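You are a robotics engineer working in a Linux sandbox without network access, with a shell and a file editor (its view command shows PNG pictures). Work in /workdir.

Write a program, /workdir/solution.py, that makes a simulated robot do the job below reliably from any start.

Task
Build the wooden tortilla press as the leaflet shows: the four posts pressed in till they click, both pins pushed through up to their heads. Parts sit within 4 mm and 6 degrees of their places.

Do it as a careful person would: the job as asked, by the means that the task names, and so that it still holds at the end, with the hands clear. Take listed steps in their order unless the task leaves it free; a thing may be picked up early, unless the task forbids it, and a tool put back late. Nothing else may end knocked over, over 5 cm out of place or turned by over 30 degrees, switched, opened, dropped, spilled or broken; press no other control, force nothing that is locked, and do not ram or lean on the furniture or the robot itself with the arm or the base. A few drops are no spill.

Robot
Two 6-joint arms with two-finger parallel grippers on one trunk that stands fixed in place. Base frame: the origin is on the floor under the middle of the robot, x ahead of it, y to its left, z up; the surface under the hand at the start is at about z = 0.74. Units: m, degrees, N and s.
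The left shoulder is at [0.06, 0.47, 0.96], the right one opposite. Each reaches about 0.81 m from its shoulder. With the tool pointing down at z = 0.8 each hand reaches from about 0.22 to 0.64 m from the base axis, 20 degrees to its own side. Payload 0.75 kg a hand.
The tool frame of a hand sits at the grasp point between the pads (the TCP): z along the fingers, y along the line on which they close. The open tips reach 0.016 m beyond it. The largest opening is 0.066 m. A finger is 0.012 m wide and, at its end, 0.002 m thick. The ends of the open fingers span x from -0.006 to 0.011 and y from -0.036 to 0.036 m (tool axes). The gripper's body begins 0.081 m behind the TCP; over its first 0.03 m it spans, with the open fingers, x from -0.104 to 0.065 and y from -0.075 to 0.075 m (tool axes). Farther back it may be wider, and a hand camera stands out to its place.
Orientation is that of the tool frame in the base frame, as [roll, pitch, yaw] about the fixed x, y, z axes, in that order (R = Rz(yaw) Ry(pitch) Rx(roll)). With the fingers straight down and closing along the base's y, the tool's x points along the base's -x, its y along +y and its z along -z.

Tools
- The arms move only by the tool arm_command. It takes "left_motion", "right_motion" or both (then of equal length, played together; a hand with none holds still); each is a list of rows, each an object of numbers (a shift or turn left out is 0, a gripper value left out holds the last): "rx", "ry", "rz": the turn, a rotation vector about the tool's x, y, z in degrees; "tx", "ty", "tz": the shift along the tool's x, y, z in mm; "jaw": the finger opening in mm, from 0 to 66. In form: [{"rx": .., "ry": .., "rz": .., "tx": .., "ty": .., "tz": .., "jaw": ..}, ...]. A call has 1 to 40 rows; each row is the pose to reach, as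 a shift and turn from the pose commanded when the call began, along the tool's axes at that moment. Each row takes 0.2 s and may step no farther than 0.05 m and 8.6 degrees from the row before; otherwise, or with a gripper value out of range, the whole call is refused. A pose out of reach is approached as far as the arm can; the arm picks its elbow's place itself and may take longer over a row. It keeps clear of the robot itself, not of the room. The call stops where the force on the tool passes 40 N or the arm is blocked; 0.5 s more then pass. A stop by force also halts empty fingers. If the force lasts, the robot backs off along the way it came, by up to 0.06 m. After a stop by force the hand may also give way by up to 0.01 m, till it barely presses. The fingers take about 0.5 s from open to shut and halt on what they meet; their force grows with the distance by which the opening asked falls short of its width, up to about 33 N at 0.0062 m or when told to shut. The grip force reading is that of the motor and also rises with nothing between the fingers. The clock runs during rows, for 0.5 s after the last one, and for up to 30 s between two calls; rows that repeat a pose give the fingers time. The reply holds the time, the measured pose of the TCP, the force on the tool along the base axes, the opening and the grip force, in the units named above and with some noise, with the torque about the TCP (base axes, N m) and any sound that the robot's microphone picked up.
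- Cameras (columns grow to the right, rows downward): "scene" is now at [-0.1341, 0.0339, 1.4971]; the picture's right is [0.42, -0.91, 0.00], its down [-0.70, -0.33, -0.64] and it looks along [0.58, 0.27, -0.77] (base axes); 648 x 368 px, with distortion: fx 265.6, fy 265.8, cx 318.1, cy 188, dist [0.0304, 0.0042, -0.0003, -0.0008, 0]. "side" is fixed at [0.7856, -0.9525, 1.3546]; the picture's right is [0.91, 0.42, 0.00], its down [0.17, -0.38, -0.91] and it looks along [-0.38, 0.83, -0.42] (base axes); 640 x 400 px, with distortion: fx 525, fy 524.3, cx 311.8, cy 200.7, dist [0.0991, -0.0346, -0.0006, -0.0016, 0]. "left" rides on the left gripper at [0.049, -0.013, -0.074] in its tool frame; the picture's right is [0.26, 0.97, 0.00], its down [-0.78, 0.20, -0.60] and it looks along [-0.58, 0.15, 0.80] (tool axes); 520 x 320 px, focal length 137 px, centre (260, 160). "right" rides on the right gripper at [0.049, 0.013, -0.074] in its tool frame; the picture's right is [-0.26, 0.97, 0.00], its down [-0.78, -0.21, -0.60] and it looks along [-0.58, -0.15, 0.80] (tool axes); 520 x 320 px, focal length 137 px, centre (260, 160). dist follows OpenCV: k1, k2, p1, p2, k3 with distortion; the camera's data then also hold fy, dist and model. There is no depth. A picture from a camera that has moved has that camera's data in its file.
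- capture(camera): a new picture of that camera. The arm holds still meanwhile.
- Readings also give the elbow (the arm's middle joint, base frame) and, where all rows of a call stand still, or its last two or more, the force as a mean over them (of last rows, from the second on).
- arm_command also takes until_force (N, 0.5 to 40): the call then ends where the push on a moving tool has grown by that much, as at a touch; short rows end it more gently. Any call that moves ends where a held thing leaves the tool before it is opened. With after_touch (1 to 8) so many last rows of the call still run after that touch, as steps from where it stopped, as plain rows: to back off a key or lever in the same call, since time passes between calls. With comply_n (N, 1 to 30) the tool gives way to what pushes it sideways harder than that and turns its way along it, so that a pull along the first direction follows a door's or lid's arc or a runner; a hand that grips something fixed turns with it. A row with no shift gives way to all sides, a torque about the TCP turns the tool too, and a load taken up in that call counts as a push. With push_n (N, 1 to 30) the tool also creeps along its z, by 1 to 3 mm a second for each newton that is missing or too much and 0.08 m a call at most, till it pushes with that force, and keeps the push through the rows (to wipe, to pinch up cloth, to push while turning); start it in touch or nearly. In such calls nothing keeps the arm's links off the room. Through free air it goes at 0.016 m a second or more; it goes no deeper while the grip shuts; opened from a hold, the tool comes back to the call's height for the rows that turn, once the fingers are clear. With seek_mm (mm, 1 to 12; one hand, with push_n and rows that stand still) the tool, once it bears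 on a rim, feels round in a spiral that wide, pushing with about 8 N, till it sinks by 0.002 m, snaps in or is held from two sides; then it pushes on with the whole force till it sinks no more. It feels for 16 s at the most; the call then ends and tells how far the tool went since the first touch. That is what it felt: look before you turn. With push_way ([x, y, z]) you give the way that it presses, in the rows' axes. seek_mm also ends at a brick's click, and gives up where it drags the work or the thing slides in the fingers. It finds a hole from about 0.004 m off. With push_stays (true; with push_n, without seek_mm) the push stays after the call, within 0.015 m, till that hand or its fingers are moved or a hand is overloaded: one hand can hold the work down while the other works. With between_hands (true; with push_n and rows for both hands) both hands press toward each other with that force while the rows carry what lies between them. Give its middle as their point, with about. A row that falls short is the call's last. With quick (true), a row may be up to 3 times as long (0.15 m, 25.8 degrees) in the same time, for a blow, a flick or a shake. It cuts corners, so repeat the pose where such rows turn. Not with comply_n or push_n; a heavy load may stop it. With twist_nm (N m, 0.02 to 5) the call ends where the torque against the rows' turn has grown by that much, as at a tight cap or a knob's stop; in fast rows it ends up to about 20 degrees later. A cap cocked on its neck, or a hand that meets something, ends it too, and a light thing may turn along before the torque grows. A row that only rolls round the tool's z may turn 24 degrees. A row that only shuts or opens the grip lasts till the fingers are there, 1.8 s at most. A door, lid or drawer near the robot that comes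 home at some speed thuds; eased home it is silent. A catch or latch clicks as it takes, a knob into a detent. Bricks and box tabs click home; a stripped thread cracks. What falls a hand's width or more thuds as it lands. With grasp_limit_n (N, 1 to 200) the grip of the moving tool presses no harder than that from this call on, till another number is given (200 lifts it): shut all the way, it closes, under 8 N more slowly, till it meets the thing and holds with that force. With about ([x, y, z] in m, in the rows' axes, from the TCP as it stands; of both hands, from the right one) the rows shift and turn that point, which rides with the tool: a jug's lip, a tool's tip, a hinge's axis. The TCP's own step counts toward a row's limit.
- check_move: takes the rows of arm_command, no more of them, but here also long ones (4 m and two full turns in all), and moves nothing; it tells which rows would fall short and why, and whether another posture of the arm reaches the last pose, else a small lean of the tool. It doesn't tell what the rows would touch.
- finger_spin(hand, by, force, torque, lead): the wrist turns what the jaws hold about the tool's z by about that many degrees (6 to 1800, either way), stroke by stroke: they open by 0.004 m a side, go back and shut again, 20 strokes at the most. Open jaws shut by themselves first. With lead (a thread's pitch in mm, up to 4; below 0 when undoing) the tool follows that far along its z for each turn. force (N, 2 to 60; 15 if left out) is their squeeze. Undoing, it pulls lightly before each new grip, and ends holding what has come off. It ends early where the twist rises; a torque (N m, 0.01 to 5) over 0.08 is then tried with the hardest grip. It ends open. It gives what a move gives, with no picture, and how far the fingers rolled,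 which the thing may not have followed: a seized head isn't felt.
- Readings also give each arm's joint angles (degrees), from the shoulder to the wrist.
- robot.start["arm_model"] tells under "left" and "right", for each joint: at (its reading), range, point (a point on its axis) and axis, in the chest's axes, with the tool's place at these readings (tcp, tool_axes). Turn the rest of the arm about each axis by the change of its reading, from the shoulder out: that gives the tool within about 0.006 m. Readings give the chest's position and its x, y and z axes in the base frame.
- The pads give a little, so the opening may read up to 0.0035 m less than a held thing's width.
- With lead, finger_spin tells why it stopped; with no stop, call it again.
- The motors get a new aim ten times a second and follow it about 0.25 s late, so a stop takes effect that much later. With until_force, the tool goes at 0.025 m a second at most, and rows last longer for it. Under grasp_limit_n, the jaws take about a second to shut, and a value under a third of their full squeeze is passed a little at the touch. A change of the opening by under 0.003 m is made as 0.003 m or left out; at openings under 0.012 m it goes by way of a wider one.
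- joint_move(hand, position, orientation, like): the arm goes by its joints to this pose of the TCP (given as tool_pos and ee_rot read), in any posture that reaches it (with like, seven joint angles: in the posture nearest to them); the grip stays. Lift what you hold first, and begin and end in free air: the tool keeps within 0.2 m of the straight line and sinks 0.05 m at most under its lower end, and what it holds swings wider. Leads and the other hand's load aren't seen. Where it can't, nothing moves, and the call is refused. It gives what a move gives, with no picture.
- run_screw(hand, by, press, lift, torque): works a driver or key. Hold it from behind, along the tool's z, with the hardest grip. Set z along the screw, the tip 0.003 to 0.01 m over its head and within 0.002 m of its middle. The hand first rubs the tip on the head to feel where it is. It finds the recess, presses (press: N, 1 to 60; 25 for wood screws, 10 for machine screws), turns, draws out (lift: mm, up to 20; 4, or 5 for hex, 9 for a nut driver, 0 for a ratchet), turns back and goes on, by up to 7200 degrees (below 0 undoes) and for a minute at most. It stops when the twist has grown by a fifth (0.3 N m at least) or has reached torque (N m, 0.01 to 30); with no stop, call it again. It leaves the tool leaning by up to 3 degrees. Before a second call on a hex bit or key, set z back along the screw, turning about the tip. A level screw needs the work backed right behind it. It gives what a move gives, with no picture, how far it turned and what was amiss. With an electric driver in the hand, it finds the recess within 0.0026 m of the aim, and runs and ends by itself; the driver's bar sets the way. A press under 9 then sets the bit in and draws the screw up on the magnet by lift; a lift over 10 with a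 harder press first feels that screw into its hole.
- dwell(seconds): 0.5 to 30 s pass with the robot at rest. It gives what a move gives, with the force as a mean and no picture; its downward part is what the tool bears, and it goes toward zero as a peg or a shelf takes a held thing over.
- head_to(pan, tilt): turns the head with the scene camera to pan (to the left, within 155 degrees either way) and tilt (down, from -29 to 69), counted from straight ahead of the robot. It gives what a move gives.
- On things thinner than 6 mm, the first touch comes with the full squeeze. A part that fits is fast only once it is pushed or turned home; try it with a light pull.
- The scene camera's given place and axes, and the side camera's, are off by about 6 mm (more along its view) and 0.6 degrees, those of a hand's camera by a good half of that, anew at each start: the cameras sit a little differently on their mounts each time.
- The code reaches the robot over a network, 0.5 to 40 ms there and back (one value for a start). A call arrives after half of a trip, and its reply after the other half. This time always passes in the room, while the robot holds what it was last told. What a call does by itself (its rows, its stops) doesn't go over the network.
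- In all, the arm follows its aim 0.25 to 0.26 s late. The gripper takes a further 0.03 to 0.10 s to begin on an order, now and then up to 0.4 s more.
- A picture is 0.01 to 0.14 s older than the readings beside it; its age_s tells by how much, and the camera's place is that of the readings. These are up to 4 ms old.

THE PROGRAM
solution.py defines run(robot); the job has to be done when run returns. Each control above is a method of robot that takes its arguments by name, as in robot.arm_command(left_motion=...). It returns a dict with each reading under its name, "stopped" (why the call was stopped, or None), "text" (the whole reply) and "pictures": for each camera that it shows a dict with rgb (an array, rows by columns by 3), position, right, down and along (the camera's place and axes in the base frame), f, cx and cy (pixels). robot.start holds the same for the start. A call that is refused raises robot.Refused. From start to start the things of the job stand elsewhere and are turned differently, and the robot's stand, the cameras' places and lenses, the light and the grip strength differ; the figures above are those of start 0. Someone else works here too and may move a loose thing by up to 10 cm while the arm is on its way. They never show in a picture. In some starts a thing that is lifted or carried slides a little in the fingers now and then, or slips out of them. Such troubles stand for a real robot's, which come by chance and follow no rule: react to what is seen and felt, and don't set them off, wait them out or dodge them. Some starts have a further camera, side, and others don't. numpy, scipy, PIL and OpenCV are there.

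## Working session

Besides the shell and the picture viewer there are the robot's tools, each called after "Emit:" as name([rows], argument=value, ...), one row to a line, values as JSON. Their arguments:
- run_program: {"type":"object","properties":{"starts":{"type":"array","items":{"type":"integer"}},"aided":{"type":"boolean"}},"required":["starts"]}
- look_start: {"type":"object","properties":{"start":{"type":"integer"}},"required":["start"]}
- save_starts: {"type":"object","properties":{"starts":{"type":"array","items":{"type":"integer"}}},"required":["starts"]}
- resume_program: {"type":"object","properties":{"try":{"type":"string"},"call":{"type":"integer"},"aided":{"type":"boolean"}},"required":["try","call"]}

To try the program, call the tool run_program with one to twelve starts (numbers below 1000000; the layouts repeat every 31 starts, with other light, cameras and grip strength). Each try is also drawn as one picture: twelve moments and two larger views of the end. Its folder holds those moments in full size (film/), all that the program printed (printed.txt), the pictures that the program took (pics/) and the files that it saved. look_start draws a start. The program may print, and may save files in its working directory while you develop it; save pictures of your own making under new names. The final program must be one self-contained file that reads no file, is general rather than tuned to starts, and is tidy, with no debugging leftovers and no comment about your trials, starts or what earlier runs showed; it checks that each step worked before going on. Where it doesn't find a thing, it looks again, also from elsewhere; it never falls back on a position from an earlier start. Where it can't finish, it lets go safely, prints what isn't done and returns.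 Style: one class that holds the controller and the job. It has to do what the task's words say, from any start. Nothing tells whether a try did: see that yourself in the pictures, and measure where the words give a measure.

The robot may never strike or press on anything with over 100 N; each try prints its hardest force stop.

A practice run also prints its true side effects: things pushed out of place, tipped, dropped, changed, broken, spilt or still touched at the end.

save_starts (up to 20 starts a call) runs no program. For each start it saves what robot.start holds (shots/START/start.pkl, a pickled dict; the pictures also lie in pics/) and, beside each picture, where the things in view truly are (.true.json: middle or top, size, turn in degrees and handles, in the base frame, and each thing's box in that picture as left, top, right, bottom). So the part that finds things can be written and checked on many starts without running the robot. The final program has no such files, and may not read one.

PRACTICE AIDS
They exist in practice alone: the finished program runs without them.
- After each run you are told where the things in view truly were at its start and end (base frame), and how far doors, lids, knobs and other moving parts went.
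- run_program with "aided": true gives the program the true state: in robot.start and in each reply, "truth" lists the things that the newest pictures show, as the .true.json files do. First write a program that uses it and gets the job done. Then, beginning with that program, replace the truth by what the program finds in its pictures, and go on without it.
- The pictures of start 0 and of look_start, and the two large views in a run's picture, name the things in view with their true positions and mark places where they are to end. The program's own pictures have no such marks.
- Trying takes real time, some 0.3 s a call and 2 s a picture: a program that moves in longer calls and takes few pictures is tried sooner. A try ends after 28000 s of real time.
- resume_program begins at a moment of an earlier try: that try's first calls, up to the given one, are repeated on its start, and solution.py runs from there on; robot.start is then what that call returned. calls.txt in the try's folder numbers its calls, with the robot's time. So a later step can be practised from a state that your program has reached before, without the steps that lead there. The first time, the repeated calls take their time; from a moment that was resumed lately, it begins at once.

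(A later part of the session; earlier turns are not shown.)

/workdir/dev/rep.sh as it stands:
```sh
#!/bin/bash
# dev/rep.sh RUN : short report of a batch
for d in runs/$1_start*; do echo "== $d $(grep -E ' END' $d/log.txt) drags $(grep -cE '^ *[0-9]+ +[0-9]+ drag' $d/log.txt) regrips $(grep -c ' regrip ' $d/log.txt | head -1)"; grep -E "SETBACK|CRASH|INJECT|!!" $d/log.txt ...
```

Emit:
run_program(starts=[128,124,146,126,129,138,139,140,142,143,147,148], aided=true)

```text
start 128: the program ran to its end; ended at 728 s after 492 calls; force stops 0; side effects: none; picture: runs/025_start128/film.png
truly, at the start (base frame, m): press base middle [0.4, 0.055, 0.751], turned -90.0 degrees; top plate middle [0.377, 0.414, 0.763], turned 175.0 degrees; pressure block middle [0.7, -0.331, 0.757], turned 146.0 degrees; press lever middle [0.615, 0.356, 0.752], turned 64.0 degrees; steel pin middle [0.285, -0.172, 0.764], turned -95.0 degrees; steel pin middle [0.279, -0.244, 0.764], turned -95.0 degrees; short post middle [0.584, 0.147, 0.747], turned 136.0 degrees; short post middle [0.579, -0.385, 0.747], turned -102.0 degrees; tall post middle [0.405, -0.374, 0.747], turned -24.0 degrees; tall post middle [0.433, -0.207, 0.747], turned 3.0 degrees; pin rest middle [0.287, -0.209, 0.752], turned -95.0 degrees; slotted board middle [0.52, -0.24, 0.75], turned -90.0 degrees
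truly, at the end (base frame, m): press base middle [0.402, 0.056, 0.751], turned -91.0 degrees; top plate middle [0.402, 0.071, 0.785], turned -91.0 degrees; pressure block middle [0.402, 0.055, 0.813], turned 89.0 degrees; press lever middle [0.402, 0.065, 0.841], turned -90.0 degrees; steel pin middle [0.403, 0.157, 0.793], turned -91.0 degrees; steel pin middle [0.401, -0.046, 0.842], turned -91.0 degrees; short post middle [0.426, 0.157, 0.777], turned 90.0 degrees; short post middle [0.379, 0.158, 0.777], turned -90.0 degrees; tall post middle [0.377, -0.045, 0.802], turned -90.0 degrees; tall post middle [0.424, -0.046, 0.802], turned -91.0 degrees
The tortilla press is built.

start 124: the program ran to its end; ended at 733 s after 513 calls; force stops 0; side effects: none; picture: runs/025_start124/film.png
truly, at the start (base frame, m): press base middle [0.358, 0.222, 0.751], turned 93.0 degrees; top plate middle [0.314, 0.518, 0.763], turned -85.0 degrees; pressure block middle [0.628, -0.161, 0.757], turned 95.0 degrees; press lever middle [0.594, 0.592, 0.752], turned -154.0 degrees; steel pin middle [0.256, -0.053, 0.764], turned -90.0 degrees; steel pin middle [0.255, -0.125, 0.764], turned -90.0 degrees; short post middle [0.466, 0.045, 0.747], turned 132.0 degrees; short post middle [0.358, -0.144, 0.747], turned -112.0 degrees; tall post middle [0.527, 0.063, 0.747], turned -158.0 degrees; tall post middle [0.402, 0.036, 0.747], turned -48.0 degrees; pin rest middle [0.26, -0.089, 0.752], turned -90.0 degrees; slotted board middle [0.47, -0.09, 0.75], turned -90.0 degrees; leaflet middle [0.717, 0.184, 0.873], turned -87.0 degrees
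truly, at the end (base frame, m): press base middle [0.354, 0.223, 0.751], turned 94.0 degrees; top plate middle [0.355, 0.208, 0.785], turned 94.0 degrees; pressure block middle [0.354, 0.223, 0.813], turned -86.0 degrees; press lever middle [0.353, 0.214, 0.841], turned 93.0 degrees; steel pin middle [0.361, 0.122, 0.792], turned 94.0 degrees; steel pin middle [0.348, 0.324, 0.841], turned 94.0 degrees; short post middle [0.338, 0.12, 0.777], turned 93.0 degrees; short post middle [0.384, 0.123, 0.777], turned 94.0 degrees; tall post middle [0.324, 0.323, 0.802], turned 94.0 degrees; tall post middle [0.371, 0.326, 0.802], turned 94.0 degrees
The tortilla press is built.

start 146: the program ran to its end; ended at 771 s after 523 calls; force stops 0; side effects: none; picture: runs/025_start146/film.png
truly, at the start (base frame, m): press base middle [0.51, 0.171, 0.751], turned 90.0 degrees; top plate middle [0.379, 0.488, 0.763], turned -164.0 degrees; pressure block middle [0.547, -0.26, 0.757], turned 170.0 degrees; press lever middle [0.662, 0.583, 0.752], turned -108.0 degrees; steel pin middle [0.323, -0.038, 0.764], turned -79.0 degrees; steel pin middle [0.337, -0.109, 0.764], turned -79.0 degrees; short post middle [0.549, 0.356, 0.747], turned -138.0 degrees; short post middle [0.325, 0.099, 0.747], turned -33.0 degrees; tall post middle [0.416, -0.158, 0.747], turned -177.0 degrees; tall post middle [0.683, -0.175, 0.747], turned 155.0 degrees; pin rest middle [0.335, -0.073, 0.752], turned -79.0 degrees; slotted board middle [0.52, -0.09, 0.75], turned -90.0 degrees; leaflet middle [0.748, 0.18, 0.873], turned -94.0 degrees
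truly, at the end (base frame, m): press base middle [0.505, 0.173, 0.751], turned 92.0 degrees; top plate middle [0.505, 0.157, 0.785], turned 92.0 degrees; pressure block middle [0.504, 0.172, 0.813], turned -88.0 degrees; press lever middle [0.505, 0.164, 0.841], turned 93.0 degrees; steel pin middle [0.509, 0.071, 0.793], turned 92.0 degrees; steel pin middle [0.501, 0.274, 0.842], turned 92.0 degrees; short post middle [0.485, 0.07, 0.777], turned 92.0 degrees; short post middle [0.532, 0.072, 0.777], turned -87.0 degrees; tall post middle [0.524, 0.275, 0.802], turned -87.0 degrees; tall post middle [0.477, 0.273, 0.802], turned -88.0 degrees
The tortilla press is built.

start 126: the program ran to its end; ended at 716 s after 471 calls; force stops 0; side effects: none; picture: runs/025_start126/film.png
truly, at the start (base frame, m): press base middle [0.334, 0.203, 0.751], turned -90.0 degrees; top plate middle [0.28, 0.506, 0.763], turned -98.0 degrees; pressure block middle [0.509, 0.143, 0.757], turned -77.0 degrees; press lever middle [0.445, 0.536, 0.752], turned -108.0 degrees; steel pin middle [0.266, -0.006, 0.764], turned -96.0 degrees; steel pin middle [0.258, -0.078, 0.764], turned -96.0 degrees; short post middle [0.502, 0.237, 0.747], turned -83.0 degrees; short post middle [0.565, -0.09, 0.747], turned 13.0 degrees; tall post middle [0.276, -0.182, 0.747], turned -132.0 degrees; tall post middle [0.418, 0.047, 0.747], turned 83.0 degrees; pin rest middle [0.267, -0.043, 0.752], turned -96.0 degrees; slotted board middle [0.42, -0.09, 0.75], turned -90.0 degrees; leaflet middle [0.685, 0.2, 0.873], turned -97.0 degrees
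truly, at the end (base frame, m): press base middle [0.337, 0.203, 0.751], turned -90.0 degrees; top plate middle [0.337, 0.219, 0.785], turned -91.0 degrees; pressure block middle [0.337, 0.203, 0.813], turned -91.0 degrees; press lever middle [0.337, 0.212, 0.841], turned -90.0 degrees; steel pin middle [0.338, 0.304, 0.792], turned -90.0 degrees; steel pin middle [0.336, 0.101, 0.842], turned -91.0 degrees; short post middle [0.361, 0.304, 0.777], turned -91.0 degrees; short post middle [0.314, 0.305, 0.777], turned -91.0 degrees; tall post middle [0.313, 0.102, 0.802], turned 89.0 degrees; tall post middle [0.36, 0.101, 0.802], turned 90.0 degrees
The tortilla press is built.

start 129: the program ran to its end; ended at 741 s after 518 calls; force stops 0; side effects: none; picture: runs/025_start129/film.png
truly, at the start (base frame, m): press base middle [0.361, 0.235, 0.751], turned -100.0 degrees; top plate middle [0.289, 0.522, 0.763], turned -88.0 degrees; pressure block middle [0.449, -0.255, 0.757], turned 12.0 degrees; press lever middle [0.562, 0.519, 0.752], turned -125.0 degrees; steel pin middle [0.287, -0.04, 0.764], turned -95.0 degrees; steel pin middle [0.281, -0.112, 0.764], turned -95.0 degrees; short post middle [0.237, -0.189, 0.747], turned -86.0 degrees; short post middle [0.535, -0.237, 0.747], turned 158.0 degrees; tall post middle [0.567, -0.005, 0.747], turned 173.0 degrees; tall post middle [0.503, 0.05, 0.747], turned -68.0 degrees; pin rest middle [0.289, -0.076, 0.752], turned -95.0 degrees; slotted board middle [0.47, -0.09, 0.75], turned -90.0 degrees; leaflet middle [0.724, 0.161, 0.873], turned -93.0 degrees
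truly, at the end (base frame, m): press base middle [0.364, 0.233, 0.751], turned -98.0 degrees; top plate middle [0.367, 0.249, 0.785], turned -98.0 degrees; pressure block middle [0.365, 0.234, 0.813], turned -99.0 degrees; press lever middle [0.365, 0.243, 0.841], turned -98.0 degrees; steel pin middle [0.379, 0.334, 0.792], turned -98.0 degrees; steel pin middle [0.35, 0.133, 0.842], turned -98.0 degrees; short post middle [0.402, 0.331, 0.777], turned -98.0 degrees; short post middle [0.356, 0.337, 0.777], turned 82.0 degrees; tall post middle [0.373, 0.13, 0.802], turned -98.0 degrees; tall post middle [0.327, 0.136, 0.802], turned 82.0 degrees
The tortilla press is built.

start 138: the program ran to its end; ended at 682 s after 452 calls; force stops 0; side effects: none; picture: runs/025_start138/film.png
truly, at the start (base frame, m): press base middle [0.359, 0.101, 0.751], turned -90.0 degrees; top plate middle [0.331, 0.391, 0.763], turned -76.0 degrees; pressure block middle [0.385, -0.128, 0.757], turned 91.0 degrees; press lever middle [0.592, 0.404, 0.752], turned -154.0 degrees; steel pin middle [0.298, -0.091, 0.764], turned -102.0 degrees; steel pin middle [0.283, -0.161, 0.764], turned -102.0 degrees; short post middle [0.562, 0.158, 0.747], turned -176.0 degrees; short post middle [0.58, -0.226, 0.747], turned -136.0 degrees; tall post middle [0.509, 0.029, 0.747], turned -146.0 degrees; tall post middle [0.316, -0.275, 0.747], turned 78.0 degrees; pin rest middle [0.295, -0.127, 0.752], turned -102.0 degrees; slotted board middle [0.495, -0.238, 0.75], turned -82.0 degrees
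truly, at the end (base frame, m): press base middle [0.359, 0.101, 0.751], turned -90.0 degrees; top plate middle [0.359, 0.116, 0.785], turned -90.0 degrees; pressure block middle [0.36, 0.101, 0.813], turned 90.0 degrees; press lever middle [0.36, 0.11, 0.841], turned -90.0 degrees; steel pin middle [0.359, 0.203, 0.793], turned -90.0 degrees; steel pin middle [0.359, 0.0, 0.842], turned -90.0 degrees; short post middle [0.382, 0.203, 0.777], turned 90.0 degrees; short post middle [0.335, 0.203, 0.777], turned -90.0 degrees; tall post middle [0.382, 0.0, 0.802], turned 90.0 degrees; tall post middle [0.335, 0.0, 0.802], turned -90.0 degrees
The tortilla press is built.

start 139: the program ran to its end; ended at 824 s after 565 calls; force stops 0; side effects: none; picture: runs/025_start139/film.png
truly, at the start (base frame, m): press base middle [0.387, 0.191, 0.751], turned -89.0 degrees; top plate middle [0.374, 0.47, 0.763], turned -73.0 degrees; pressure block middle [0.626, -0.234, 0.757], turned -139.0 degrees; press lever middle [0.577, 0.52, 0.752], turned 84.0 degrees; steel pin middle [0.311, -0.013, 0.764], turned -69.0 degrees; steel pin middle [0.336, -0.08, 0.764], turned -69.0 degrees; short post middle [0.568, 0.247, 0.747], turned -72.0 degrees; short post middle [0.598, -0.02, 0.747], turned 176.0 degrees; tall post middle [0.506, -0.271, 0.747], turned -139.0 degrees; tall post middle [0.343, -0.194, 0.747], turned -132.0 degrees; pin rest middle [0.328, -0.045, 0.752], turned -69.0 degrees; slotted board middle [0.52, -0.09, 0.75], turned -90.0 degrees
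truly, at the end (base frame, m): press base middle [0.388, 0.192, 0.751], turned -89.0 degrees; top plate middle [0.387, 0.207, 0.785], turned -89.0 degrees; pressure block middle [0.387, 0.192, 0.813], turned 91.0 degrees; press lever middle [0.388, 0.201, 0.841], turned -89.0 degrees; steel pin middle [0.386, 0.293, 0.792], turned -89.0 degrees; steel pin middle [0.39, 0.09, 0.842], turned -89.0 degrees; short post middle [0.362, 0.293, 0.777], turned -89.0 degrees; short post middle [0.409, 0.294, 0.777], turned 91.0 degrees; tall post middle [0.413, 0.091, 0.802], turned -89.0 degrees; tall post middle [0.366, 0.09, 0.802], turned 91.0 degrees
The tortilla press is built.

start 140: the program ran to its end; ended at 703 s after 481 calls; force stops 0; side effects: none; picture: runs/025_start140/film.png
truly, at the start (base frame, m): press base middle [0.379, 0.094, 0.751], turned -93.0 degrees; top plate middle [0.292, 0.378, 0.763], turned -91.0 degrees; pressure block middle [0.582, -0.27, 0.757], turned -64.0 degrees; press lever middle [0.604, 0.415, 0.752], turned 165.0 degrees; steel pin middle [0.266, -0.138, 0.764], turned -62.0 degrees; steel pin middle [0.3, -0.201, 0.764], turned -62.0 degrees; short post middle [0.391, -0.139, 0.747], turned 1.0 degrees; short post middle [0.526, 0.109, 0.747], turned 167.0 degrees; tall post middle [0.576, -0.105, 0.747], turned 177.0 degrees; tall post middle [0.285, -0.38, 0.747], turned 174.0 degrees; slotted board middle [0.47, -0.19, 0.75], turned -90.0 degrees; pin rest middle [0.287, -0.167, 0.752], turned -62.0 degrees; leaflet middle [0.729, 0.032, 0.873], turned -85.0 degrees
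truly, at the end (base frame, m): press base middle [0.381, 0.093, 0.751], turned -93.0 degrees; top plate middle [0.382, 0.108, 0.785], turned -94.0 degrees; pressure block middle [0.38, 0.093, 0.813], turned 86.0 degrees; press lever middle [0.382, 0.102, 0.841], turned -93.0 degrees; steel pin middle [0.387, 0.194, 0.793], turned -93.0 degrees; steel pin middle [0.376, -0.009, 0.842], turned -93.0 degrees; short post middle [0.363, 0.195, 0.777], turned 87.0 degrees; short post middle [0.41, 0.193, 0.777], turned -93.0 degrees; tall post middle [0.399, -0.01, 0.802], turned 87.0 degrees; tall post middle [0.352, -0.007, 0.802], turned 87.0 degrees
The tortilla press is built.

start 142: the program ran to its end; ended at 836 s after 572 calls; force stops 0; side effects: none; picture: runs/025_start142/film.png
truly, at the start (base frame, m): press base middle [0.534, 0.204, 0.751], turned 164.0 degrees; top plate middle [0.405, 0.53, 0.763], turned -78.0 degrees; pressure block middle [0.612, -0.278, 0.755], turned -69.0 degrees; press lever middle [0.612, 0.528, 0.752], turned 69.0 degrees; steel pin middle [0.364, 0.011, 0.764], turned -100.0 degrees; steel pin middle [0.351, -0.06, 0.764], turned -100.0 degrees; short post middle [0.335, 0.309, 0.747], turned -93.0 degrees; short post middle [0.492, -0.017, 0.747], turned -177.0 degrees; tall post middle [0.404, -0.16, 0.747], turned 105.0 degrees; tall post middle [0.519, -0.254, 0.747], turned 67.0 degrees; pin rest middle [0.362, -0.025, 0.752], turned -100.0 degrees; slotted board middle [0.57, -0.09, 0.75], turned -90.0 degrees
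truly, at the end (base frame, m): press base middle [0.532, 0.205, 0.751], turned 164.0 degrees; top plate middle [0.547, 0.2, 0.785], turned 163.0 degrees; pressure block middle [0.532, 0.204, 0.813], turned -17.0 degrees; press lever middle [0.541, 0.201, 0.841], turned 164.0 degrees; steel pin middle [0.629, 0.176, 0.793], turned 164.0 degrees; steel pin middle [0.434, 0.233, 0.841], turned 164.0 degrees; short post middle [0.623, 0.154, 0.777], turned 164.0 degrees; short post middle [0.636, 0.199, 0.777], turned 164.0 degrees; tall post middle [0.428, 0.211, 0.802], turned 164.0 degrees; tall post middle [0.441, 0.256, 0.802], turned 164.0 degrees
The tortilla press is built.

start 143: the program ran to its end; ended at 841 s after 579 calls; force stops 0; side effects: none; picture: runs/025_start143/film.png
truly, at the start (base frame, m): press base middle [0.347, 0.329, 0.751], turned 65.0 degrees; top plate middle [0.38, 0.63, 0.763], turned -119.0 degrees; pressure block middle [0.6, 0.052, 0.757], turned 57.0 degrees; press lever middle [0.562, 0.549, 0.752], turned -87.0 degrees; steel pin middle [0.285, 0.06, 0.764], turned -89.0 degrees; steel pin middle [0.287, -0.012, 0.764], turned -89.0 degrees; short post middle [0.356, -0.087, 0.747], turned -74.0 degrees; short post middle [0.552, 0.356, 0.747], turned -169.0 degrees; tall post middle [0.286, 0.135, 0.747], turned 90.0 degrees; tall post middle [0.25, -0.071, 0.747], turned 28.0 degrees; pin rest middle [0.291, 0.024, 0.752], turned -89.0 degrees; slotted board middle [0.47, 0.01, 0.75], turned -90.0 degrees; leaflet middle [0.721, 0.378, 0.873], turned -85.0 degrees
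truly, at the end (base frame, m): press base middle [0.346, 0.33, 0.751], turned 65.0 degrees; top plate middle [0.34, 0.316, 0.785], turned 65.0 degrees; pressure block middle [0.347, 0.331, 0.813], turned -115.0 degrees; press lever middle [0.342, 0.322, 0.841], turned 65.0 degrees; steel pin middle [0.388, 0.422, 0.841], turned 65.0 degrees; steel pin middle [0.304, 0.238, 0.793], turned 65.0 degrees; short post middle [0.325, 0.228, 0.777], turned -115.0 degrees; short post middle [0.282, 0.247, 0.777], turned 65.0 degrees; tall post middle [0.367, 0.432, 0.802], turned 66.0 degrees; tall post middle [0.41, 0.412, 0.802], turned -114.0 degrees
The tortilla press is built.

start 147: the program ran to its end; ended at 849 s after 629 calls; force stops 0; side effects: none; picture: runs/025_start147/film.png
truly, at the start (base frame, m): press base middle [0.412, 0.182, 0.751], turned -93.0 degrees; top plate middle [0.344, 0.45, 0.763], turned -83.0 degrees; pressure block middle [0.386, -0.329, 0.757], turned -152.0 degrees; press lever middle [0.597, 0.468, 0.752], turned 89.0 degrees; steel pin middle [0.317, -0.079, 0.764], turned -92.0 degrees; steel pin middle [0.315, -0.15, 0.764], turned -92.0 degrees; short post middle [0.381, -0.23, 0.747], turned 83.0 degrees; short post middle [0.594, 0.061, 0.747], turned -116.0 degrees; tall post middle [0.461, -0.008, 0.747], turned -88.0 degrees; tall post middle [0.662, -0.257, 0.747], turned -72.0 degrees; slotted board middle [0.52, -0.14, 0.75], turned -90.0 degrees; pin rest middle [0.321, -0.115, 0.752], turned -92.0 degrees; leaflet middle [0.776, 0.17, 0.873], turned -97.0 degrees
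truly, at the end (base frame, m): press base middle [0.42, 0.179, 0.751], turned -95.0 degrees; top plate middle [0.422, 0.195, 0.785], turned -95.0 degrees; pressure block middle [0.42, 0.179, 0.813], turned -95.0 degrees; press lever middle [0.422, 0.188, 0.841], turned -95.0 degrees; steel pin middle [0.429, 0.28, 0.792], turned -95.0 degrees; steel pin middle [0.412, 0.078, 0.842], turned -95.0 degrees; short post middle [0.405, 0.282, 0.777], turned 85.0 degrees; short post middle [0.452, 0.278, 0.777], turned -95.0 degrees; tall post middle [0.388, 0.08, 0.802], turned 85.0 degrees; tall post middle [0.435, 0.076, 0.802], turned -94.0 degrees
The tortilla press is built.

start 148: the program ran to its end; ended at 735 s after 516 calls; force stops 0; side effects: none; picture: runs/025_start148/film.png
truly, at the start (base frame, m): press base middle [0.339, 0.256, 0.751], turned 2.0 degrees; top plate middle [0.312, 0.633, 0.763], turned 67.0 degrees; pressure block middle [0.519, -0.161, 0.757], turned 170.0 degrees; press lever middle [0.501, 0.512, 0.752], turned 75.0 degrees; steel pin middle [0.255, 0.076, 0.764], turned -71.0 degrees; steel pin middle [0.278, 0.008, 0.764], turned -71.0 degrees; short post middle [0.516, 0.215, 0.747], turned 170.0 degrees; short post middle [0.213, -0.017, 0.747], turned -22.0 degrees; tall post middle [0.513, 0.073, 0.747], turned 25.0 degrees; tall post middle [0.349, -0.189, 0.747], turned -17.0 degrees; slotted board middle [0.42, 0.01, 0.75], turned -90.0 degrees; pin rest middle [0.271, 0.043, 0.752], turned -71.0 degrees; leaflet middle [0.679, 0.309, 0.873], turned -93.0 degrees
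truly, at the end (base frame, m): press base middle [0.339, 0.259, 0.751], turned 1.0 degrees; top plate middle [0.323, 0.259, 0.785], turned 1.0 degrees; pressure block middle [0.339, 0.259, 0.813], turned -179.0 degrees; press lever middle [0.33, 0.259, 0.841], turned 2.0 degrees; steel pin middle [0.237, 0.256, 0.792], turned 1.0 degrees; steel pin middle [0.44, 0.261, 0.842], turned 1.0 degrees; short post middle [0.238, 0.233, 0.777], turned 1.0 degrees; short post middle [0.237, 0.28, 0.777], turned 2.0 degrees; tall post middle [0.44, 0.285, 0.802], turned -178.0 degrees; tall post middle [0.441, 0.238, 0.802], turned -179.0 degrees
The tortilla press is built.
```

```bash
cd /workdir; dev/rep.sh 025; ./py dev/pressstat.py 025 | tail -20
```

```text
== runs/025_start124 513   732 END [] drags 2 regrips 2
== runs/025_start126 471   716 END [] drags 2 regrips 2
== runs/025_start128 492   728 END [] drags 2 regrips 2
== runs/025_start129 518   741 END [] drags 2 regrips 2
212   361    !! arm_command stopped in row 4 (right hand): the held thing left the tool; the commanded pose is now the measured one []
212   361 SETBACK the tall post has slipped @ carry_out > insert > fetch > hand_over > travel > travel_to > follow > play > command > order
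363   552 SETBACK block not where expected @ carry_out > insert > fetch > pick_up > pick > take > watch > doubt_about
== runs/025_start138 452   682 END [] drags 0 regrips 2
== runs/025_start139 565   824 END [] drags 4 regrips 2
== runs/025_start140 481   703 END [] drags 1 regrips 2
 44   109 SETBACK short post not where expected @ carry_out > insert > fetch > pick_up > drag > drag > watch > doubt_about
== runs/025_start142 572   836 END [] drags 1 regrips 3
406   610 SETBACK lever not where expected @ carry_out > insert > fetch > pick_up > pick > take > watch > doubt_about
== runs/025_start143 579   841 END [] drags 3 regrips 3
198   335    !! arm_command stopped in row 6 (left hand): the held thing left the tool; the commanded pose is now the measured one []
198   335 SETBACK the tall post has slipped @ carry_out > insert > fetch > pick_up > pick > glide > follow > play > command > order
280   442    !! arm_command stopped in row 6 (left hand): the held thing left the tool; the commanded pose is now the measured one ['heard: thud']
280   442 SETBACK the plate has slipped @ carry_out > insert > approach > travel > travel_to > follow > play > command > order
298   466    !! arm_command stopped in row 9 (left hand): the held thing left the tool; the commanded pose is now the measured one ['heard: thud']
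298   466 SETBACK the plate has slipped @ carry_out > insert > approach > travel > travel_to > follow > play > command > order
402   612 SETBACK block not where expected @ carry_out > insert > fetch > pick_up > drag > drag > watch > doubt_about
== runs/025_start146 523   770 END [] drags 1 regrips 3
154   265 SETBACK tall post not where expected @ carry_out > insert > fetch > pick_up > pick > take > watch > doubt_about
== runs/025_start147 629   849 END [] drags 0 regrips 3
150   258    !! arm_command stopped in row 6 (right hand): the held thing left the tool; the commanded pose is now the measured one []
150   258 SETBACK the tall post has slipped @ carry_out > insert > fetch > pick_up > pick > glide > follow > play > command > order
== runs/025_start148 516   735 END [] drags 1 regrips 2
48 presses; no snap 0
final F (array([ 3,  9, 14, 19, 24, 29, 33]), array([ 2, 23,  7, 13,  1,  1,  1]))
```

View /workdir/runs/025_start147/film.png

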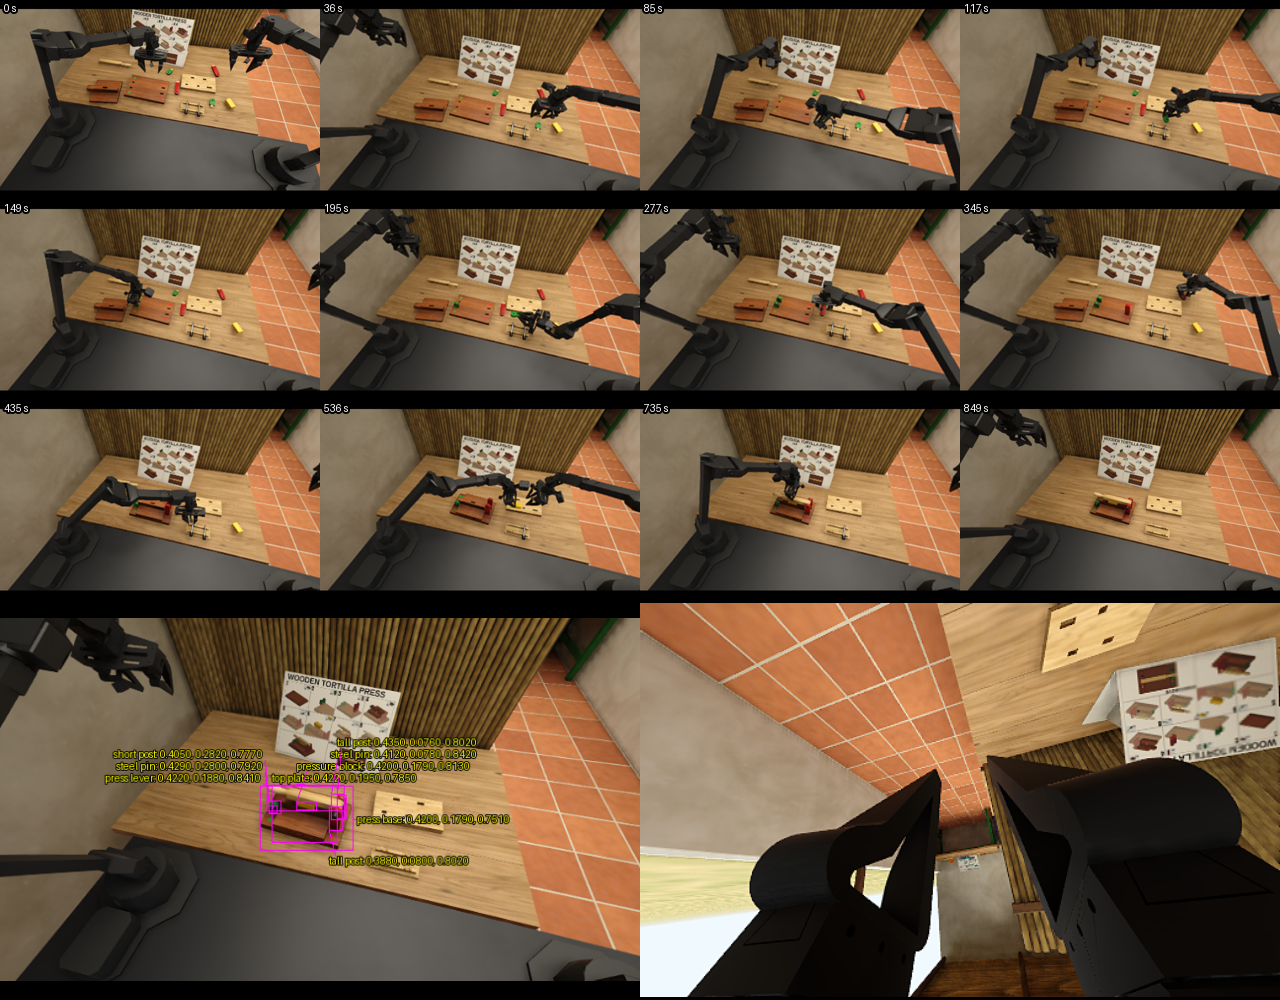

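```bash
cd /workdir; awk '$1>=262 && $1<=320' runs/025_start143/log.txt | cut -c1-200 | head -80; ./py dev/pressstat.py 025 -v 2>&1 | tail -5; cat dev/pressstat.py
```

```text
262   425   adv to 0 F3: off [ 0.2 -0.   1.4] rot [-0.1 -0.1 -0.1] F [ 1.3  1.7 10.6] w 14.1
263   426   adv to 0 F9: off [ 0.3 -0.6  1.2] rot [-0.2 -0.1 -0.1] F [ 0.8  1.  17.1] w 14.1
264   426   adv to 0 F14: off [ 0.4 -0.6  1.2] rot [-0.2 -0.2  0.2] F [ 1.7  0.9 20.3] w 14.1
265   427    !! arm_command None ['heard: snap']
265   427   adv to 0 F19: off [ 0.3 -0.5  0.2] rot [-0.2 -0.1  0.1] F [-0.2  2.2 24.7] w 14.1
265   427 release left
269   431   look left *base:0.97/175(0.6mm 0.1d) *tall_post:0.93/82(0.3mm 0.2d)
269   431 ATTEMPT top plate
269   431 pick plate left
271   433   look left *plate:0.99/272(0.7mm 0.2d)
273   435   look left *plate:0.97/264(0.8mm 0.2d)
276   438   close: miss [ 0.6 -0.3  0.6 -0.   0.  -0.1] grip at [-10.   0.  43.] z [ 0.  0. -1.] w 0.03 cost 3.6
277   438   closed 29.7 32.1
279   440   look left *plate:0.97/225(0.3mm 0.3d)
279   440 approach left top plate
280   442    !! arm_command stopped in row 6 (left hand): the held thing left the tool; the commanded pose is now the measured one ['heard: thud']
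280   442 SETBACK the plate has slipped @ carry_out > insert > approach > travel > travel_to > follow > play > command > order
280   442 ATTEMPT top plate
280   442 recover
280   442 withdraw left
283   445 withdraw right
285   446 locate plate
285   446 confirm plate
287   449   look left 
287   449   detect plate 0.92 [391.  628.6 763. ] [7mm 0d]
287   449 pick plate left
289   456   look left *plate:0.97/265(0.7mm 0.3d)
291   457   look left *plate:0.96/263(0.6mm 0.3d)
294   460   close: miss [ 0.2 -0.4  0.3  0.2  0.1  0.1] grip at [-2.  0. 43.] z [ 0.  0. -1.] w 0.03 cost 3.6
295   461   closed 29.7 31.8
297   463   look left *plate:0.90/224(0.3mm 0.3d)
297   463 approach left top plate
298   466    !! arm_command stopped in row 9 (left hand): the held thing left the tool; the commanded pose is now the measured one ['heard: thud']
298   466 SETBACK the plate has slipped @ carry_out > insert > approach > travel > travel_to > follow > play > command > order
298   466 ATTEMPT top plate
298   466 recover
298   466 withdraw left
301   468 withdraw right
303   470 locate plate
303   470 confirm plate
305   471   look left 
305   471   detect plate 0.90 [391.6 611.2 762.9] [6mm 0d]
305   471 pick plate left
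308   480   look left *plate:0.96/285(0.9mm 0.2d)
310   481   look left *plate:0.98/288(0.6mm 0.0d)
313   484   close: miss [-0.1  0.7  0.2 -0.1 -0.1 -0. ] grip at [-22.    0.   41.6] z [ 0.3  0.  -1. ] w 0.03 cost 4.6
314   485   closed 29.7 32.2
316   486   look left *plate:0.89/237(0.6mm 0.1d)
316   486 approach left top plate
320   499   look left *plate:0.94/230(4.3mm 3.5d) *base:1.00/33(0.0mm 0.0d)
320   499      mid est [-15.2 112.9 132.2] true [-15.3 113.2 129. ] yaw 0 tilt 4 base [0.348, 0.329] 65.0
48 presses; no snap 0
final F (array([ 3,  9, 14, 19, 24, 29, 33]), array([ 2, 23,  7, 13,  1,  1,  1]))
import sys,glob,re
import numpy as np
rows=[]
for run in sys.argv[1:]:
  for d in sorted(glob.glob(f'/workdir/runs/{run}_start*')):
    cur=None;grip=''
    for l in open(d+'/log.txt'):
        m=re.search(r'grip at (.*) cost',l)
        if m: grip=m.group(1)
        m=re.search(r'(approach \w+|regrip) (.*)',l)
        if m: name=m.group(2).strip()
        if re.search(r' press (left|right)',l): cur=dict(d=d.split('/')[-1],name=name,n=l.split()[0],grip=grip,a=[],snap=False);rows.append(cur)
        if cur and 'snap' in l: cur['snap']=True
        m=re.search(r'adv to 0 F(\d+): off \[(.*?)\] rot \[(.*?)\] F \[(.*?)\]',l)
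        if cur and m: cur['a'].append((int(m.group(1)),*[np.array(g.split(),float) for g in m.groups()[1:]]))
        if 'release' in l or 'SETBACK' in l: cur=None
rows=[r for r in rows if 'post' in r['name'] and r['a']]
print(len(rows),'presses; no snap',sum(not r['snap'] for r in rows))
print('final F',np.unique([r['a'][-1][0] for r in rows],return_counts=True))
for r in rows:
    F,o,ro,f=r['a'][-1]
    if not r['snap'] or np.linalg.norm(o[:2])>2.5 or np.linalg.norm(ro[:2])>2 or o[2]<-4: print(r['d'],r['n'],r['name'],'snap' if r['snap'] else '----',F,o,ro,f,r['grip'])
```

```bash
cd /workdir; cat src/h_hands.py src/g_plan.py
```

```text
    # ------------------------------------------------------------ taking and handing over

    def grip_pose(self, part, hold, back=0.0):
        return self.pose(part) @ hold.grip @ shift(0, 0, -back)

    def watch(self, arm, part):
        """Looks with the hand's camera. The part has to show well, the less so the more often it has been tried."""
        self.look(arm.side, part)
        if part.seen < max(SURE_SHARE - 0.05 * (len(part.tried) + part.drags), GOOD_SHARE):
            self.doubt_about([part])

    def check(self, arm, *things):
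        """Looks with the hand's camera at things that may be hidden; they must not be plainly absent."""
        self.look(arm.side, *things)
        self.doubt_about([thing for thing in things if thing.absent])

    @staticmethod
    def doubt_about(things):
        for thing in things:
            thing.sure = thing.done
        if things:
            raise Setback(" and ".join(thing.kind for thing in things) + " not where expected")

    def close_on(self, arm, part, hold):
        """Shuts the fingers on the part, which then lies square and midway between them."""
        self.set_jaw(arm, 0)
        if not -5 * MM < arm.opening - hold.width < 2.5 * MM:
            part.sure = is_held(part)
            raise Setback(f"the grip on the {part.kind} is {arm.opening / MM:.0f} mm wide")
        miss = to_twist(inverse(hold.grip) @ self.relative(arm, part)[0]) * [1, 0, 1, 0, 1, 0]
        arm.held, arm.width, arm.mishaps = part, hold.width, 0
        self.put(part, arm, inverse(hold.grip @ from_twist(miss)), np.zeros((6, 6)))
        self.loosen(part, self.freedom(part, 1.5, 2.5))

    def let_go(self, arm, parent):
        """Leaves the held part where it is and draws the hand back."""
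        part, arm.held = arm.held, None
        self.attach(part, parent)
        self.loosen(part, spread(1, 2))
        self.relax(arm)
        self.set_jaw(arm, arm.width + 0.01)
        self.glide(arm, self.pose(arm) @ shift(0, 0, -0.04), 0.3)

    def take(self, part, hold):
        arm = hold.arm
        self.stand_by(self.other(arm))
        part.tried.append(hold.grip)
        self.travel(arm, self.grip_pose(part, hold, 0.05), hold.bend, hold.opening)
        self.watch(arm, part)
        self.settle(arm, self.grip_pose(part, hold, 0.025), 3 * MM)
        self.watch(arm, part)
        run = np.array([[self.grip_pose(part, hold, back) for back in (0, 0.02)]])
        gap = self.room(run, np.array([hold.opening]), self.furniture())[0]
        if gap < 0.3 * MM:
            raise Setback(f"no room to grip the {part.kind}")
        self.settle(arm, self.grip_pose(part, hold, 0.02), np.clip(gap / 3, 0.8 * MM, 1.5 * MM))
        self.glide(arm, self.grip_pose(part, hold, 0.003), 0.25)
        self.settle(arm, self.grip_pose(part, hold), 1.5 * MM, tries=2)
        self.close_on(arm, part, hold)

    def pick(self, part, hold):
        self.take(part, hold)
        self.glide(hold.arm, shift(0, 0, 0.04) @ self.pose(hold.arm), 0.3)
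        self.check(hold.arm, part)
        if len(part.tried) > 1 and self.blind(hold.arm):
            self.show(hold.arm)

    def hand_over(self, giver, part, hold):
        taker, meeting = self.other(giver), hold.meeting
        self.stand_by(taker)
        self.travel(giver, meeting.pose @ inverse(part.pose), meeting.bends[0])
        self.check(giver, part)
        self.travel(taker, self.grip_pose(part, hold, 0.06), meeting.bends[1], hold.width + 0.016)
        self.check(taker, part)
        self.settle(taker, self.grip_pose(part, hold, 0.03), 2 * MM)
        self.look(taker.side, part)
        self.glide(taker, self.grip_pose(part, hold, 0.003), 0.25)
        self.settle(taker, self.grip_pose(part, hold), 1.2 * MM, tries=3)
        self.close_on(taker, part, hold)
        giver.held = None
        self.set_jaw(giver, giver.width + 0.016)
        self.glide(giver, self.pose(giver) @ shift(0, 0, -0.06), 0.4)
        self.look(giver.side, part)
        self.look(taker.side, part)
        if self.blind(taker):
            self.loosen(part, self.freedom(part, 0.7, 2))
            self.spot(giver, part)

    def blind(self, arm):
        """Whether the hand's own camera can't tell how the part sits in the fingers."""
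        return arm.held.kind == "pin" or self.vagueness(arm, self.pose(arm), arm.held) > 1.7 * MM

    def show(self, arm):
        """Holds the part out to the other hand's camera, for it may have turned in the fingers."""
        self.stand_by(self.other(arm))
        self.travel_to(arm, SHOWING * [np.sign(SHOULDERS[arm.side][1]), 1, 1, 1, 1, 1])
        self.loosen(arm.held, self.freedom(arm.held, 2, 5))
        if self.spot(self.other(arm), arm.held) and not arm.held.seen:
            self.doubt_about([arm.held])

    def set_down(self, arm):
        """Lays the held part on a free spot of the table, flat if the grip lets it."""
        part, shape = arm.held, arm.held.shape
        turns = np.vstack([shape.lies[:2, None] @ shape.symmetries]).reshape(-1, 4, 4) @ inverse(part.pose)
        turns = np.vstack([turns[np.argsort(turns[:, 2, 2])[:1]], turn(X, 180)[None]])
        turns[:, :3, 3] -= apply(turns @ part.pose, shape.model.middle[None])[:, 0]
        own = np.vstack([apply(part.pose, shape.model.corners), gripper_skin(arm.width + 0.01)])
        turns[:, 2, 3] += TABLE + (1.5 if part.sure else 6) * MM - apply(turns, own)[..., 2].min(1)
        x, y, yaw, way = combinations(np.arange(0.3, 0.61, 0.04), np.arange(-0.3, 0.61, 0.04), range(0, 360, 45),
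                                      (0, 1))
        tools = shift(np.c_[x, y, 0 * x]) @ turn(Z, yaw) @ turns[way.astype(int)]
        gaps = distances(apply(tools @ part.pose, shape.skin[::3]), self.furniture(part), 0.05).min(1)
        cost = 2 * way + angle_between(tools[:, :3, 2], -Z) / 30 + 80 * (0.05 - gaps) + 4 * np.abs(y - 0.2)
        inside = within(self.table, np.c_[x, y], -0.02 - shape.model.radius)
        runs = np.stack([shift(0, 0, 0.05) @ tools, tools, tools @ shift(0, 0, -0.04)], 1)
        ways = self.rate(arm, runs, np.where((gaps > 0.006) & inside, cost, np.inf), np.full(len(runs), arm.width),
                         self.furniture(part), slice(0, 3), (5 * MM,))
        i = ways.cost.argmin()
        if not np.isfinite(ways.cost[i]):
            raise Setback(f"no room to lay the {part.kind} down")
        self.stand_by(self.other(arm))
        self.travel(arm, runs[i, 0], ways.bend[i])
        self.glide(arm, tools[i], 0.2)
        part.sure = False
        self.let_go(arm, None)

    def pick_up(self, step):
        """Picks the handiest part for the step, or first drags it to where it is handled better."""
        parts = [thing for thing in self.things if thing.kind == step.kind and thing.parent is None]
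        for part in parts:
            if self.sits(step, part):
                self.attach(part, self.host(step))
                part.step, part.sure = step, False
                raise Setback(f"the {step.name} is already in its host")
        onward = self.onward(step, parts[0])
        hold, part = min(((self.plan_pick(part, onward), part) for part in parts), key=lambda each: each[0].cost)
        route = None
        for each in parts if step.kind != "plate" else ():
            route = self.plan_drag(each, onward, route.cost if route else min(hold.cost, 30) - each.drags) or route
        if route:
            self.drag(route)
        elif np.isfinite(hold.cost):
            self.pick(part, hold)
        else:
            part.sure = False
            raise Setback(f"no way to handle the {part.kind}")

    def fetch(self, step):
        """Gets a part for the step into a hand that can place it. Gives that arm."""
        for _ in range(8):
            arm = next((arm for arm in self.arms.values() if arm.held), None)
            if not arm:
                self.survey()
                self.pick_up(step)
                continue
            part = arm.held
            if part.kind != step.kind:
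                self.set_down(arm)
                continue
            direct = self.present_ways(arm, step, part).cost.min()
            hold = self.plan_handover(arm, part, self.onward(step, part)) if direct > 5 else Record(cost=np.inf)
            if hold.cost + 1.5 < direct:
                self.hand_over(arm, part, hold)
            elif np.isfinite(direct):
                self.stand_by(self.other(arm))
                return arm
            else:
                self.set_down(arm)
        raise Setback(f"the {step.name} is hard to get hold of")

    def stand_by(self, arm):
        """Takes an idle hand to its own side."""
        if self.pose(arm)[1, 3] * np.sign(SHOULDERS[arm.side][1]) < 0.4:
            self.travel_to(arm, STANDING_BY)
    # ------------------------------------------------------------ planning

    def reach(self, arm, tools):
        """For runs of tool poses, the last axis but two: the strain of the worst pose and the wrist's bend."""
        joints = postures(arm.side, shift(-arm.errors[STAND]) @ tools) - arm.basis @ arm.errors
        cost = strain(joints).max(-2)
        cost[~(np.ptp(joints, axis=-3).max(-1) < 70)] = np.inf
        return cost.min(-1), cost.argmin(-1)

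    @staticmethod
    def room(tools, openings, blocks, table=True):
        """The least clearance of the gripper over runs of tool poses, each run with its own opening."""
        if not len(tools):
            return np.zeros(0)
        points = apply(tools, gripper_skin(openings)[:, None])
        gaps = distances(points, blocks, 0.02)
        if table:
            gaps = np.minimum(gaps, 4 * (points[..., 2] - TABLE))
        return (gaps - SKIN_MARGIN).min((1, 2))

    def rate(self, arm, tools, cost, widths, blocks, checked, margins, most=400):
        """Adds to the cost of runs of tool poses what reach and clearance cost, and picks the jaws' margins."""
        strains, bends = self.reach(arm, tools)
        cost = cost + strains
        index = np.argsort(cost)[:min(np.isfinite(cost).sum(), 4 * most)]
        heights = apply(tools[index], gripper_skin(widths[index])[:, None, ::5])[..., 2].min((1, 2))
        index = index[heights > TABLE][:most]
        total, openings = np.full(len(cost), np.inf), widths.copy()
        for margin in margins:
            wide = np.minimum(widths[index] + 2 * margin, WIDEST)
            gap = self.room(tools[index, checked], wide, blocks)
            trial = cost[index] + np.where(gap > 1.2 * MM, 5 * np.clip(1 - gap / margins[0], 0, 1) ** 2, np.inf)
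            better = trial < total[index]
            total[index[better]], openings[index[better]] = trial[better], wide[better]
            index = index[gap < margin - 1.5 * MM]
        return Record(cost=total, bend=bends, opening=openings)

    @staticmethod
    def reluctance(part):
        """What each grip costs for being like those that have been tried on the part."""
        apart = [norm((part.shape.grips - grip)[:, :3] * [1.5, 1.5, 1.5, 60], axis=(1, 2)) for grip in part.tried]
        return sum(1.5 * np.exp(-each ** 2) for each in apart)

    def best_hold(self, part, runs, costs, blocks, checked, most=400):
        """The best arm and grip, given a run of tool poses for each grip and its other costs for each arm."""
        shape, holds = part.shape, []
        for side, arm in self.arms.items():
            ways = self.rate(arm, runs, costs[side], shape.widths, blocks, checked, (8 * MM, 5 * MM, 3 * MM), most)
            i = ways.cost.argmin()
            holds.append(Record(cost=ways.cost[i], arm=arm, grip=shape.grips[i], width=shape.widths[i],
                                bend=ways.bend[i], opening=ways.opening[i]))
        return min(holds, key=lambda hold: hold.cost)

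    def plan_pick(self, part, onward, pose=None, most=400):
        """The best hold for taking the part from where it lies, given what each grip costs further on."""
        pose = self.pose(part) if pose is None else pose
        tools = pose @ part.shape.grips
        runs = np.stack([tools @ shift(0, 0, -0.05), tools @ shift(0, 0, -0.02), tools, shift(0, 0, 0.04) @ tools], 1)
        tilt = angle_between(tools[:, :3, 2], -Z)
        cost = np.where(tilt < 72, (tilt / 50) ** 2 + self.reluctance(part), np.inf)
        return self.best_hold(part, runs, {side: onward[side] + cost for side in self.arms},
                              self.furniture(part) + placed(pose, part.shape.blocks), slice(0, 3), most)

    def host(self, step):
        return self.first(step.host)

    def place_ways(self, arm, step, part, grips, widths):
        """What each grip costs for bringing the part to its place."""
        host = self.pose(self.host(step))
        goal, back = host @ step.entered, host[:3, :3] @ -step.way
        tools = goal @ grips
        runs = np.stack([shift(back * step.hover) @ tools, shift(back * step.hover / 2) @ tools, tools,
                         tools @ shift(0, 0, -0.04)], 1)
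        tilt = angle_between(tools[:, :3, 2], -Z)
        lead = apply(inverse(grips), part.shape.lead[None])[:, 0]
        cost = np.where(tilt < 65, (tilt / step.tilt) ** 2 + step.sight * hidden(lead) + 8 * norm(lead, axis=1), np.inf)
        blocks = self.furniture(part) + placed(goal, part.shape.blocks)
        ways = self.rate(arm, runs, cost, widths, blocks, slice(2, 4), (5 * MM,))
        index = np.flatnonzero(np.isfinite(ways.cost))
        ways.cost[index[self.room(runs[index, :3], widths[index], self.furniture(part)) < 2 * MM]] = np.inf
        return ways

    def present_ways(self, arm, step, part):
        """What it costs to place the part as it is held, in each of its like poses."""
        likes = part.shape.symmetries
        return self.place_ways(arm, step, part, likes @ inverse(part.pose), np.full(len(likes), arm.width))

    def place_costs(self, arm, step, part):
        """For each of the shape's grips, the least cost of placing the part in any of its like poses."""
        shape = part.shape
        cost = self.place_ways(arm, step, part, shape.grips, shape.widths).cost.reshape(len(shape.symmetries), -1)
        return np.tile(cost.min(0), len(cost)) + shape.weakness

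    def onward(self, step, part):
        """For each arm, what it costs to go on from each grip to the part's place, with two handovers at most."""
        shape, table = part.shape, handover_table(part.shape)
        cost = {side: self.place_costs(arm, step, part) for side, arm in self.arms.items()}
        for _ in range(2):
            handed = {side: np.tile((table + cost[self.other(arm).side]).min(1), len(shape.symmetries))
                      for side, arm in self.arms.items()}
            cost = {side: np.minimum(cost[side], handed[side] + shape.weakness + 0.5) for side in cost}
        return cost

    def meeting(self, part, giver, given, taken):
        """The best pose in the air for handing the part over between two grips."""
        taker = self.other(giver)
        wrists = [apply(grip, -HAND * Z[None])[0] - part.shape.centre for grip in (given, taken)]
        across = unit(wrists[0] - wrists[1]) * (1 if giver.side == "left" else -1)
        up = wrists[0] + wrists[1] + 1e-3 * given[:3, 0]
        level = inverse(frame(across, unit(up - across * (up @ across)), part.shape.centre))
        x, y, z, yaw, pitch, roll = combinations((0.36, 0.43), (-0.08, 0.0, 0.08), (0.85, 0.89, 0.95),
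                                                 (-45, -20, 0, 20, 45), range(-75, 51, 25), (-20, 0, 20))
        poses = shift(np.c_[x, y, z]) @ turn(Z, yaw) @ turn(Y, pitch) @ turn(X, roll) @ level
        runs = [(poses @ grip)[:, None] @ shift(np.outer([0, -0.06], Z)) for grip in (given, taken)]
        (cost, bends), (more, more_bends) = self.reach(giver, runs[0]), self.reach(taker, runs[1])
        cost = cost + more + 12 * (z - 0.85) + (yaw / 60) ** 2 + (roll / 40) ** 2
        index = np.argsort(cost)[:min(np.isfinite(cost).sum(), 150)]
        blocks = self.furniture(part)
        points = np.hstack([apply(run[index, k], gripper_skin(0.05)[::2]) for run in runs for k in (0, 1)]
                           + [apply(poses[index], part.shape.skin)])
        index = index[np.minimum(distances(points, blocks), points[..., 2] - TABLE - 0.02).min(1, initial=1) > 0.02]
        if len(index):
            return Record(pose=poses[index[0]], cost=cost[index[0]], bends=(bends[index[0]], more_bends[index[0]]))
        return None

    def plan_handover(self, arm, part, onward):
        """The best grip for the other hand and where the hands meet for it."""
        shape, grip = part.shape, inverse(part.pose)
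        handover_table(shape)
        cost = handovers(shape, grip, arm.width) + onward[self.other(arm).side]
        best = Record(cost=np.inf)
        for i in np.argsort(cost)[:12]:
            meeting = self.meeting(part, arm, grip, shape.grips[i]) if cost[i] < best.cost else None
            if meeting and cost[i] + meeting.cost / 2 < best.cost:
                best = Record(cost=cost[i] + meeting.cost / 2, grip=shape.grips[i], width=shape.widths[i],
                              meeting=meeting)
        return best
```

```bash
cd /workdir; for d in runs/025_start*; do echo "$d: $(grep -A1 "heard: snap" $d/log.txt | grep 'adv to' | sed -E 's/.*adv to 0 (F[0-9]+):.* F \[(.*)\] w.*/\1[\2]/' | tr '\n' ' ')"; done; grep -B12 -A3 'F33' runs/025_start*/log.txt | cut -d/ -f2- | cut -c1-170
```

```text
runs/025_start124: F24[-1.7 -1.8 24.7] F19[ 4.5 -3.  21.5] F9[ 1.9 -1.8 12.1] F9[-0.6  0.5 13.1] 
runs/025_start126: F9[ 0.7  0.1 12.2] F9[ 1.2  0.8 12.5] F19[-0.5  0.5 21.5] F9[ 0.9 -0.2 13.4] 
runs/025_start128: F9[-0.1  1.6 11.1] F14[ 1.8  1.1 16.9] F9[ 0.8  1.7 12.9] F9[ 4.9  4.5 10.1] 
runs/025_start129: F9[0.9 2.  6.6] F19[-1.1  0.2 19.6] F9[-1.6 -0.3 12.6] F9[-0.7 -0.5 11.8] 
runs/025_start138: F9[ 0.2  1.2 13.2] F9[ 0.9  0.6 15.5] F9[-0.6  0.3 15. ] F14[ 0.3  0.9 15.7] 
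runs/025_start139: F33[ 2.8  6.3 26.7] F14[ 1.2  2.2 15. ] F9[ 0.2  0.8 14.3] F14[ 0.3 -0.6 14.5] 
runs/025_start140: F3[ 0.4 -0.3  6.9] F19[ 1.6  1.7 20.3] F19[ 3.2  2.4 20. ] F19[-2.1 -1.8 19.1] 
runs/025_start142: F19[ 5.6 -0.9 19.8] F9[-0.8  0.7 10. ] F14[-1.5  0.2 20. ] F19[ 0.8 -0.1 20.5] 
runs/025_start143: F14[ 0.9  3.1 19.7] F14[ 0.2 -2.8 16.6] F9[-0.7  2.5 15. ] F19[-0.2  2.2 24.7] 
runs/025_start146: F19[-3.8 -5.4 21.8] F19[ 0.9  2.5 19.6] F9[1.3 0.7 9.7] F19[-0.1  0.5 19.8] 
runs/025_start147: F9[-0.2  0.8 13.6] F19[-1.4  0.4 22.6] F9[-1.6 -2.2 12.6] F9[ 0.9  1.5 10.9] 
runs/025_start148: F3[-0.6  2.5 13.7] F29[ 2.9 -2.9 24.3] F9[-1.4 -0.2 13.2] F9[ 1.2 -2.  11. ] 
025_start139/log.txt- 90   180      mid est [-101.4  -23.1   39.4] true [-101.4  -23.2   41. ] yaw 0 tilt 0 base [0.387, 0.191] -89.0
025_start139/log.txt- 93   183   adv to 12 F0: off [-0.3  0.3 11.7] rot [ 0.1  0.1 -0.1] F [-1.2  1.1  0.4] w 28.8
025_start139/log.txt- 94   184   adv to 8 F1: off [-0.2  0.2  8.1] rot [ 0.  -0.1 -0.2] F [0.7 0.9 1.7] w 28.8
025_start139/log.txt- 95   184   look left *base:0.84/228(0.5mm 0.2d) *short_post:0.70/101(0.4mm 0.2d)
025_start139/log.txt- 95   184 press left 
025_start139/log.txt- 96   185   adv to 0 F3: off [-0.  -0.3 -0.6] rot [-0.  -0.1  0. ] F [0.4 1.8 2.4] w 28.8
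025_start139/log.txt- 97   186   adv to 0 F9: off [ 0.  -0.2 -0.8] rot [ 0.1 -0.1  0.1] F [-0.9  1.1  6.5] w 28.8
025_start139/log.txt- 98   186   adv to 0 F14: off [ 0.  -0.3 -1. ] rot [-0.1 -0.1  0.1] F [ 0.8  3.3 12.3] w 28.8
025_start139/log.txt- 99   187   adv to 0 F19: off [-0.  -0.2 -1.1] rot [ 0.1 -0.   0. ] F [ 0.7  2.2 16.5] w 28.8
025_start139/log.txt-100   188   adv to 0 F24: off [-0.1 -0.4 -1.2] rot [-0. -0.  0.] F [ 1.1  4.5 20. ] w 28.8
025_start139/log.txt-101   189   adv to 0 F29: off [-0.2 -0.5 -1.5] rot [-0.  -0.   0.1] F [ 0.3  3.4 22.7] w 28.8
025_start139/log.txt-102   190    !! arm_command None ['heard: snap']
025_start139/log.txt:102   190   adv to 0 F33: off [ 0.1 -0.  -2.7] rot [ 0.1 -0.1  0.1] F [ 2.8  6.3 26.7] w 28.8
025_start139/log.txt-102   190 release left
025_start139/log.txt-106   193   look left *base:0.88/279(0.4mm 0.1d) *short_post:0.87/91(0.7mm 0.1d)
025_start139/log.txt-106   193 ATTEMPT green post 2
```

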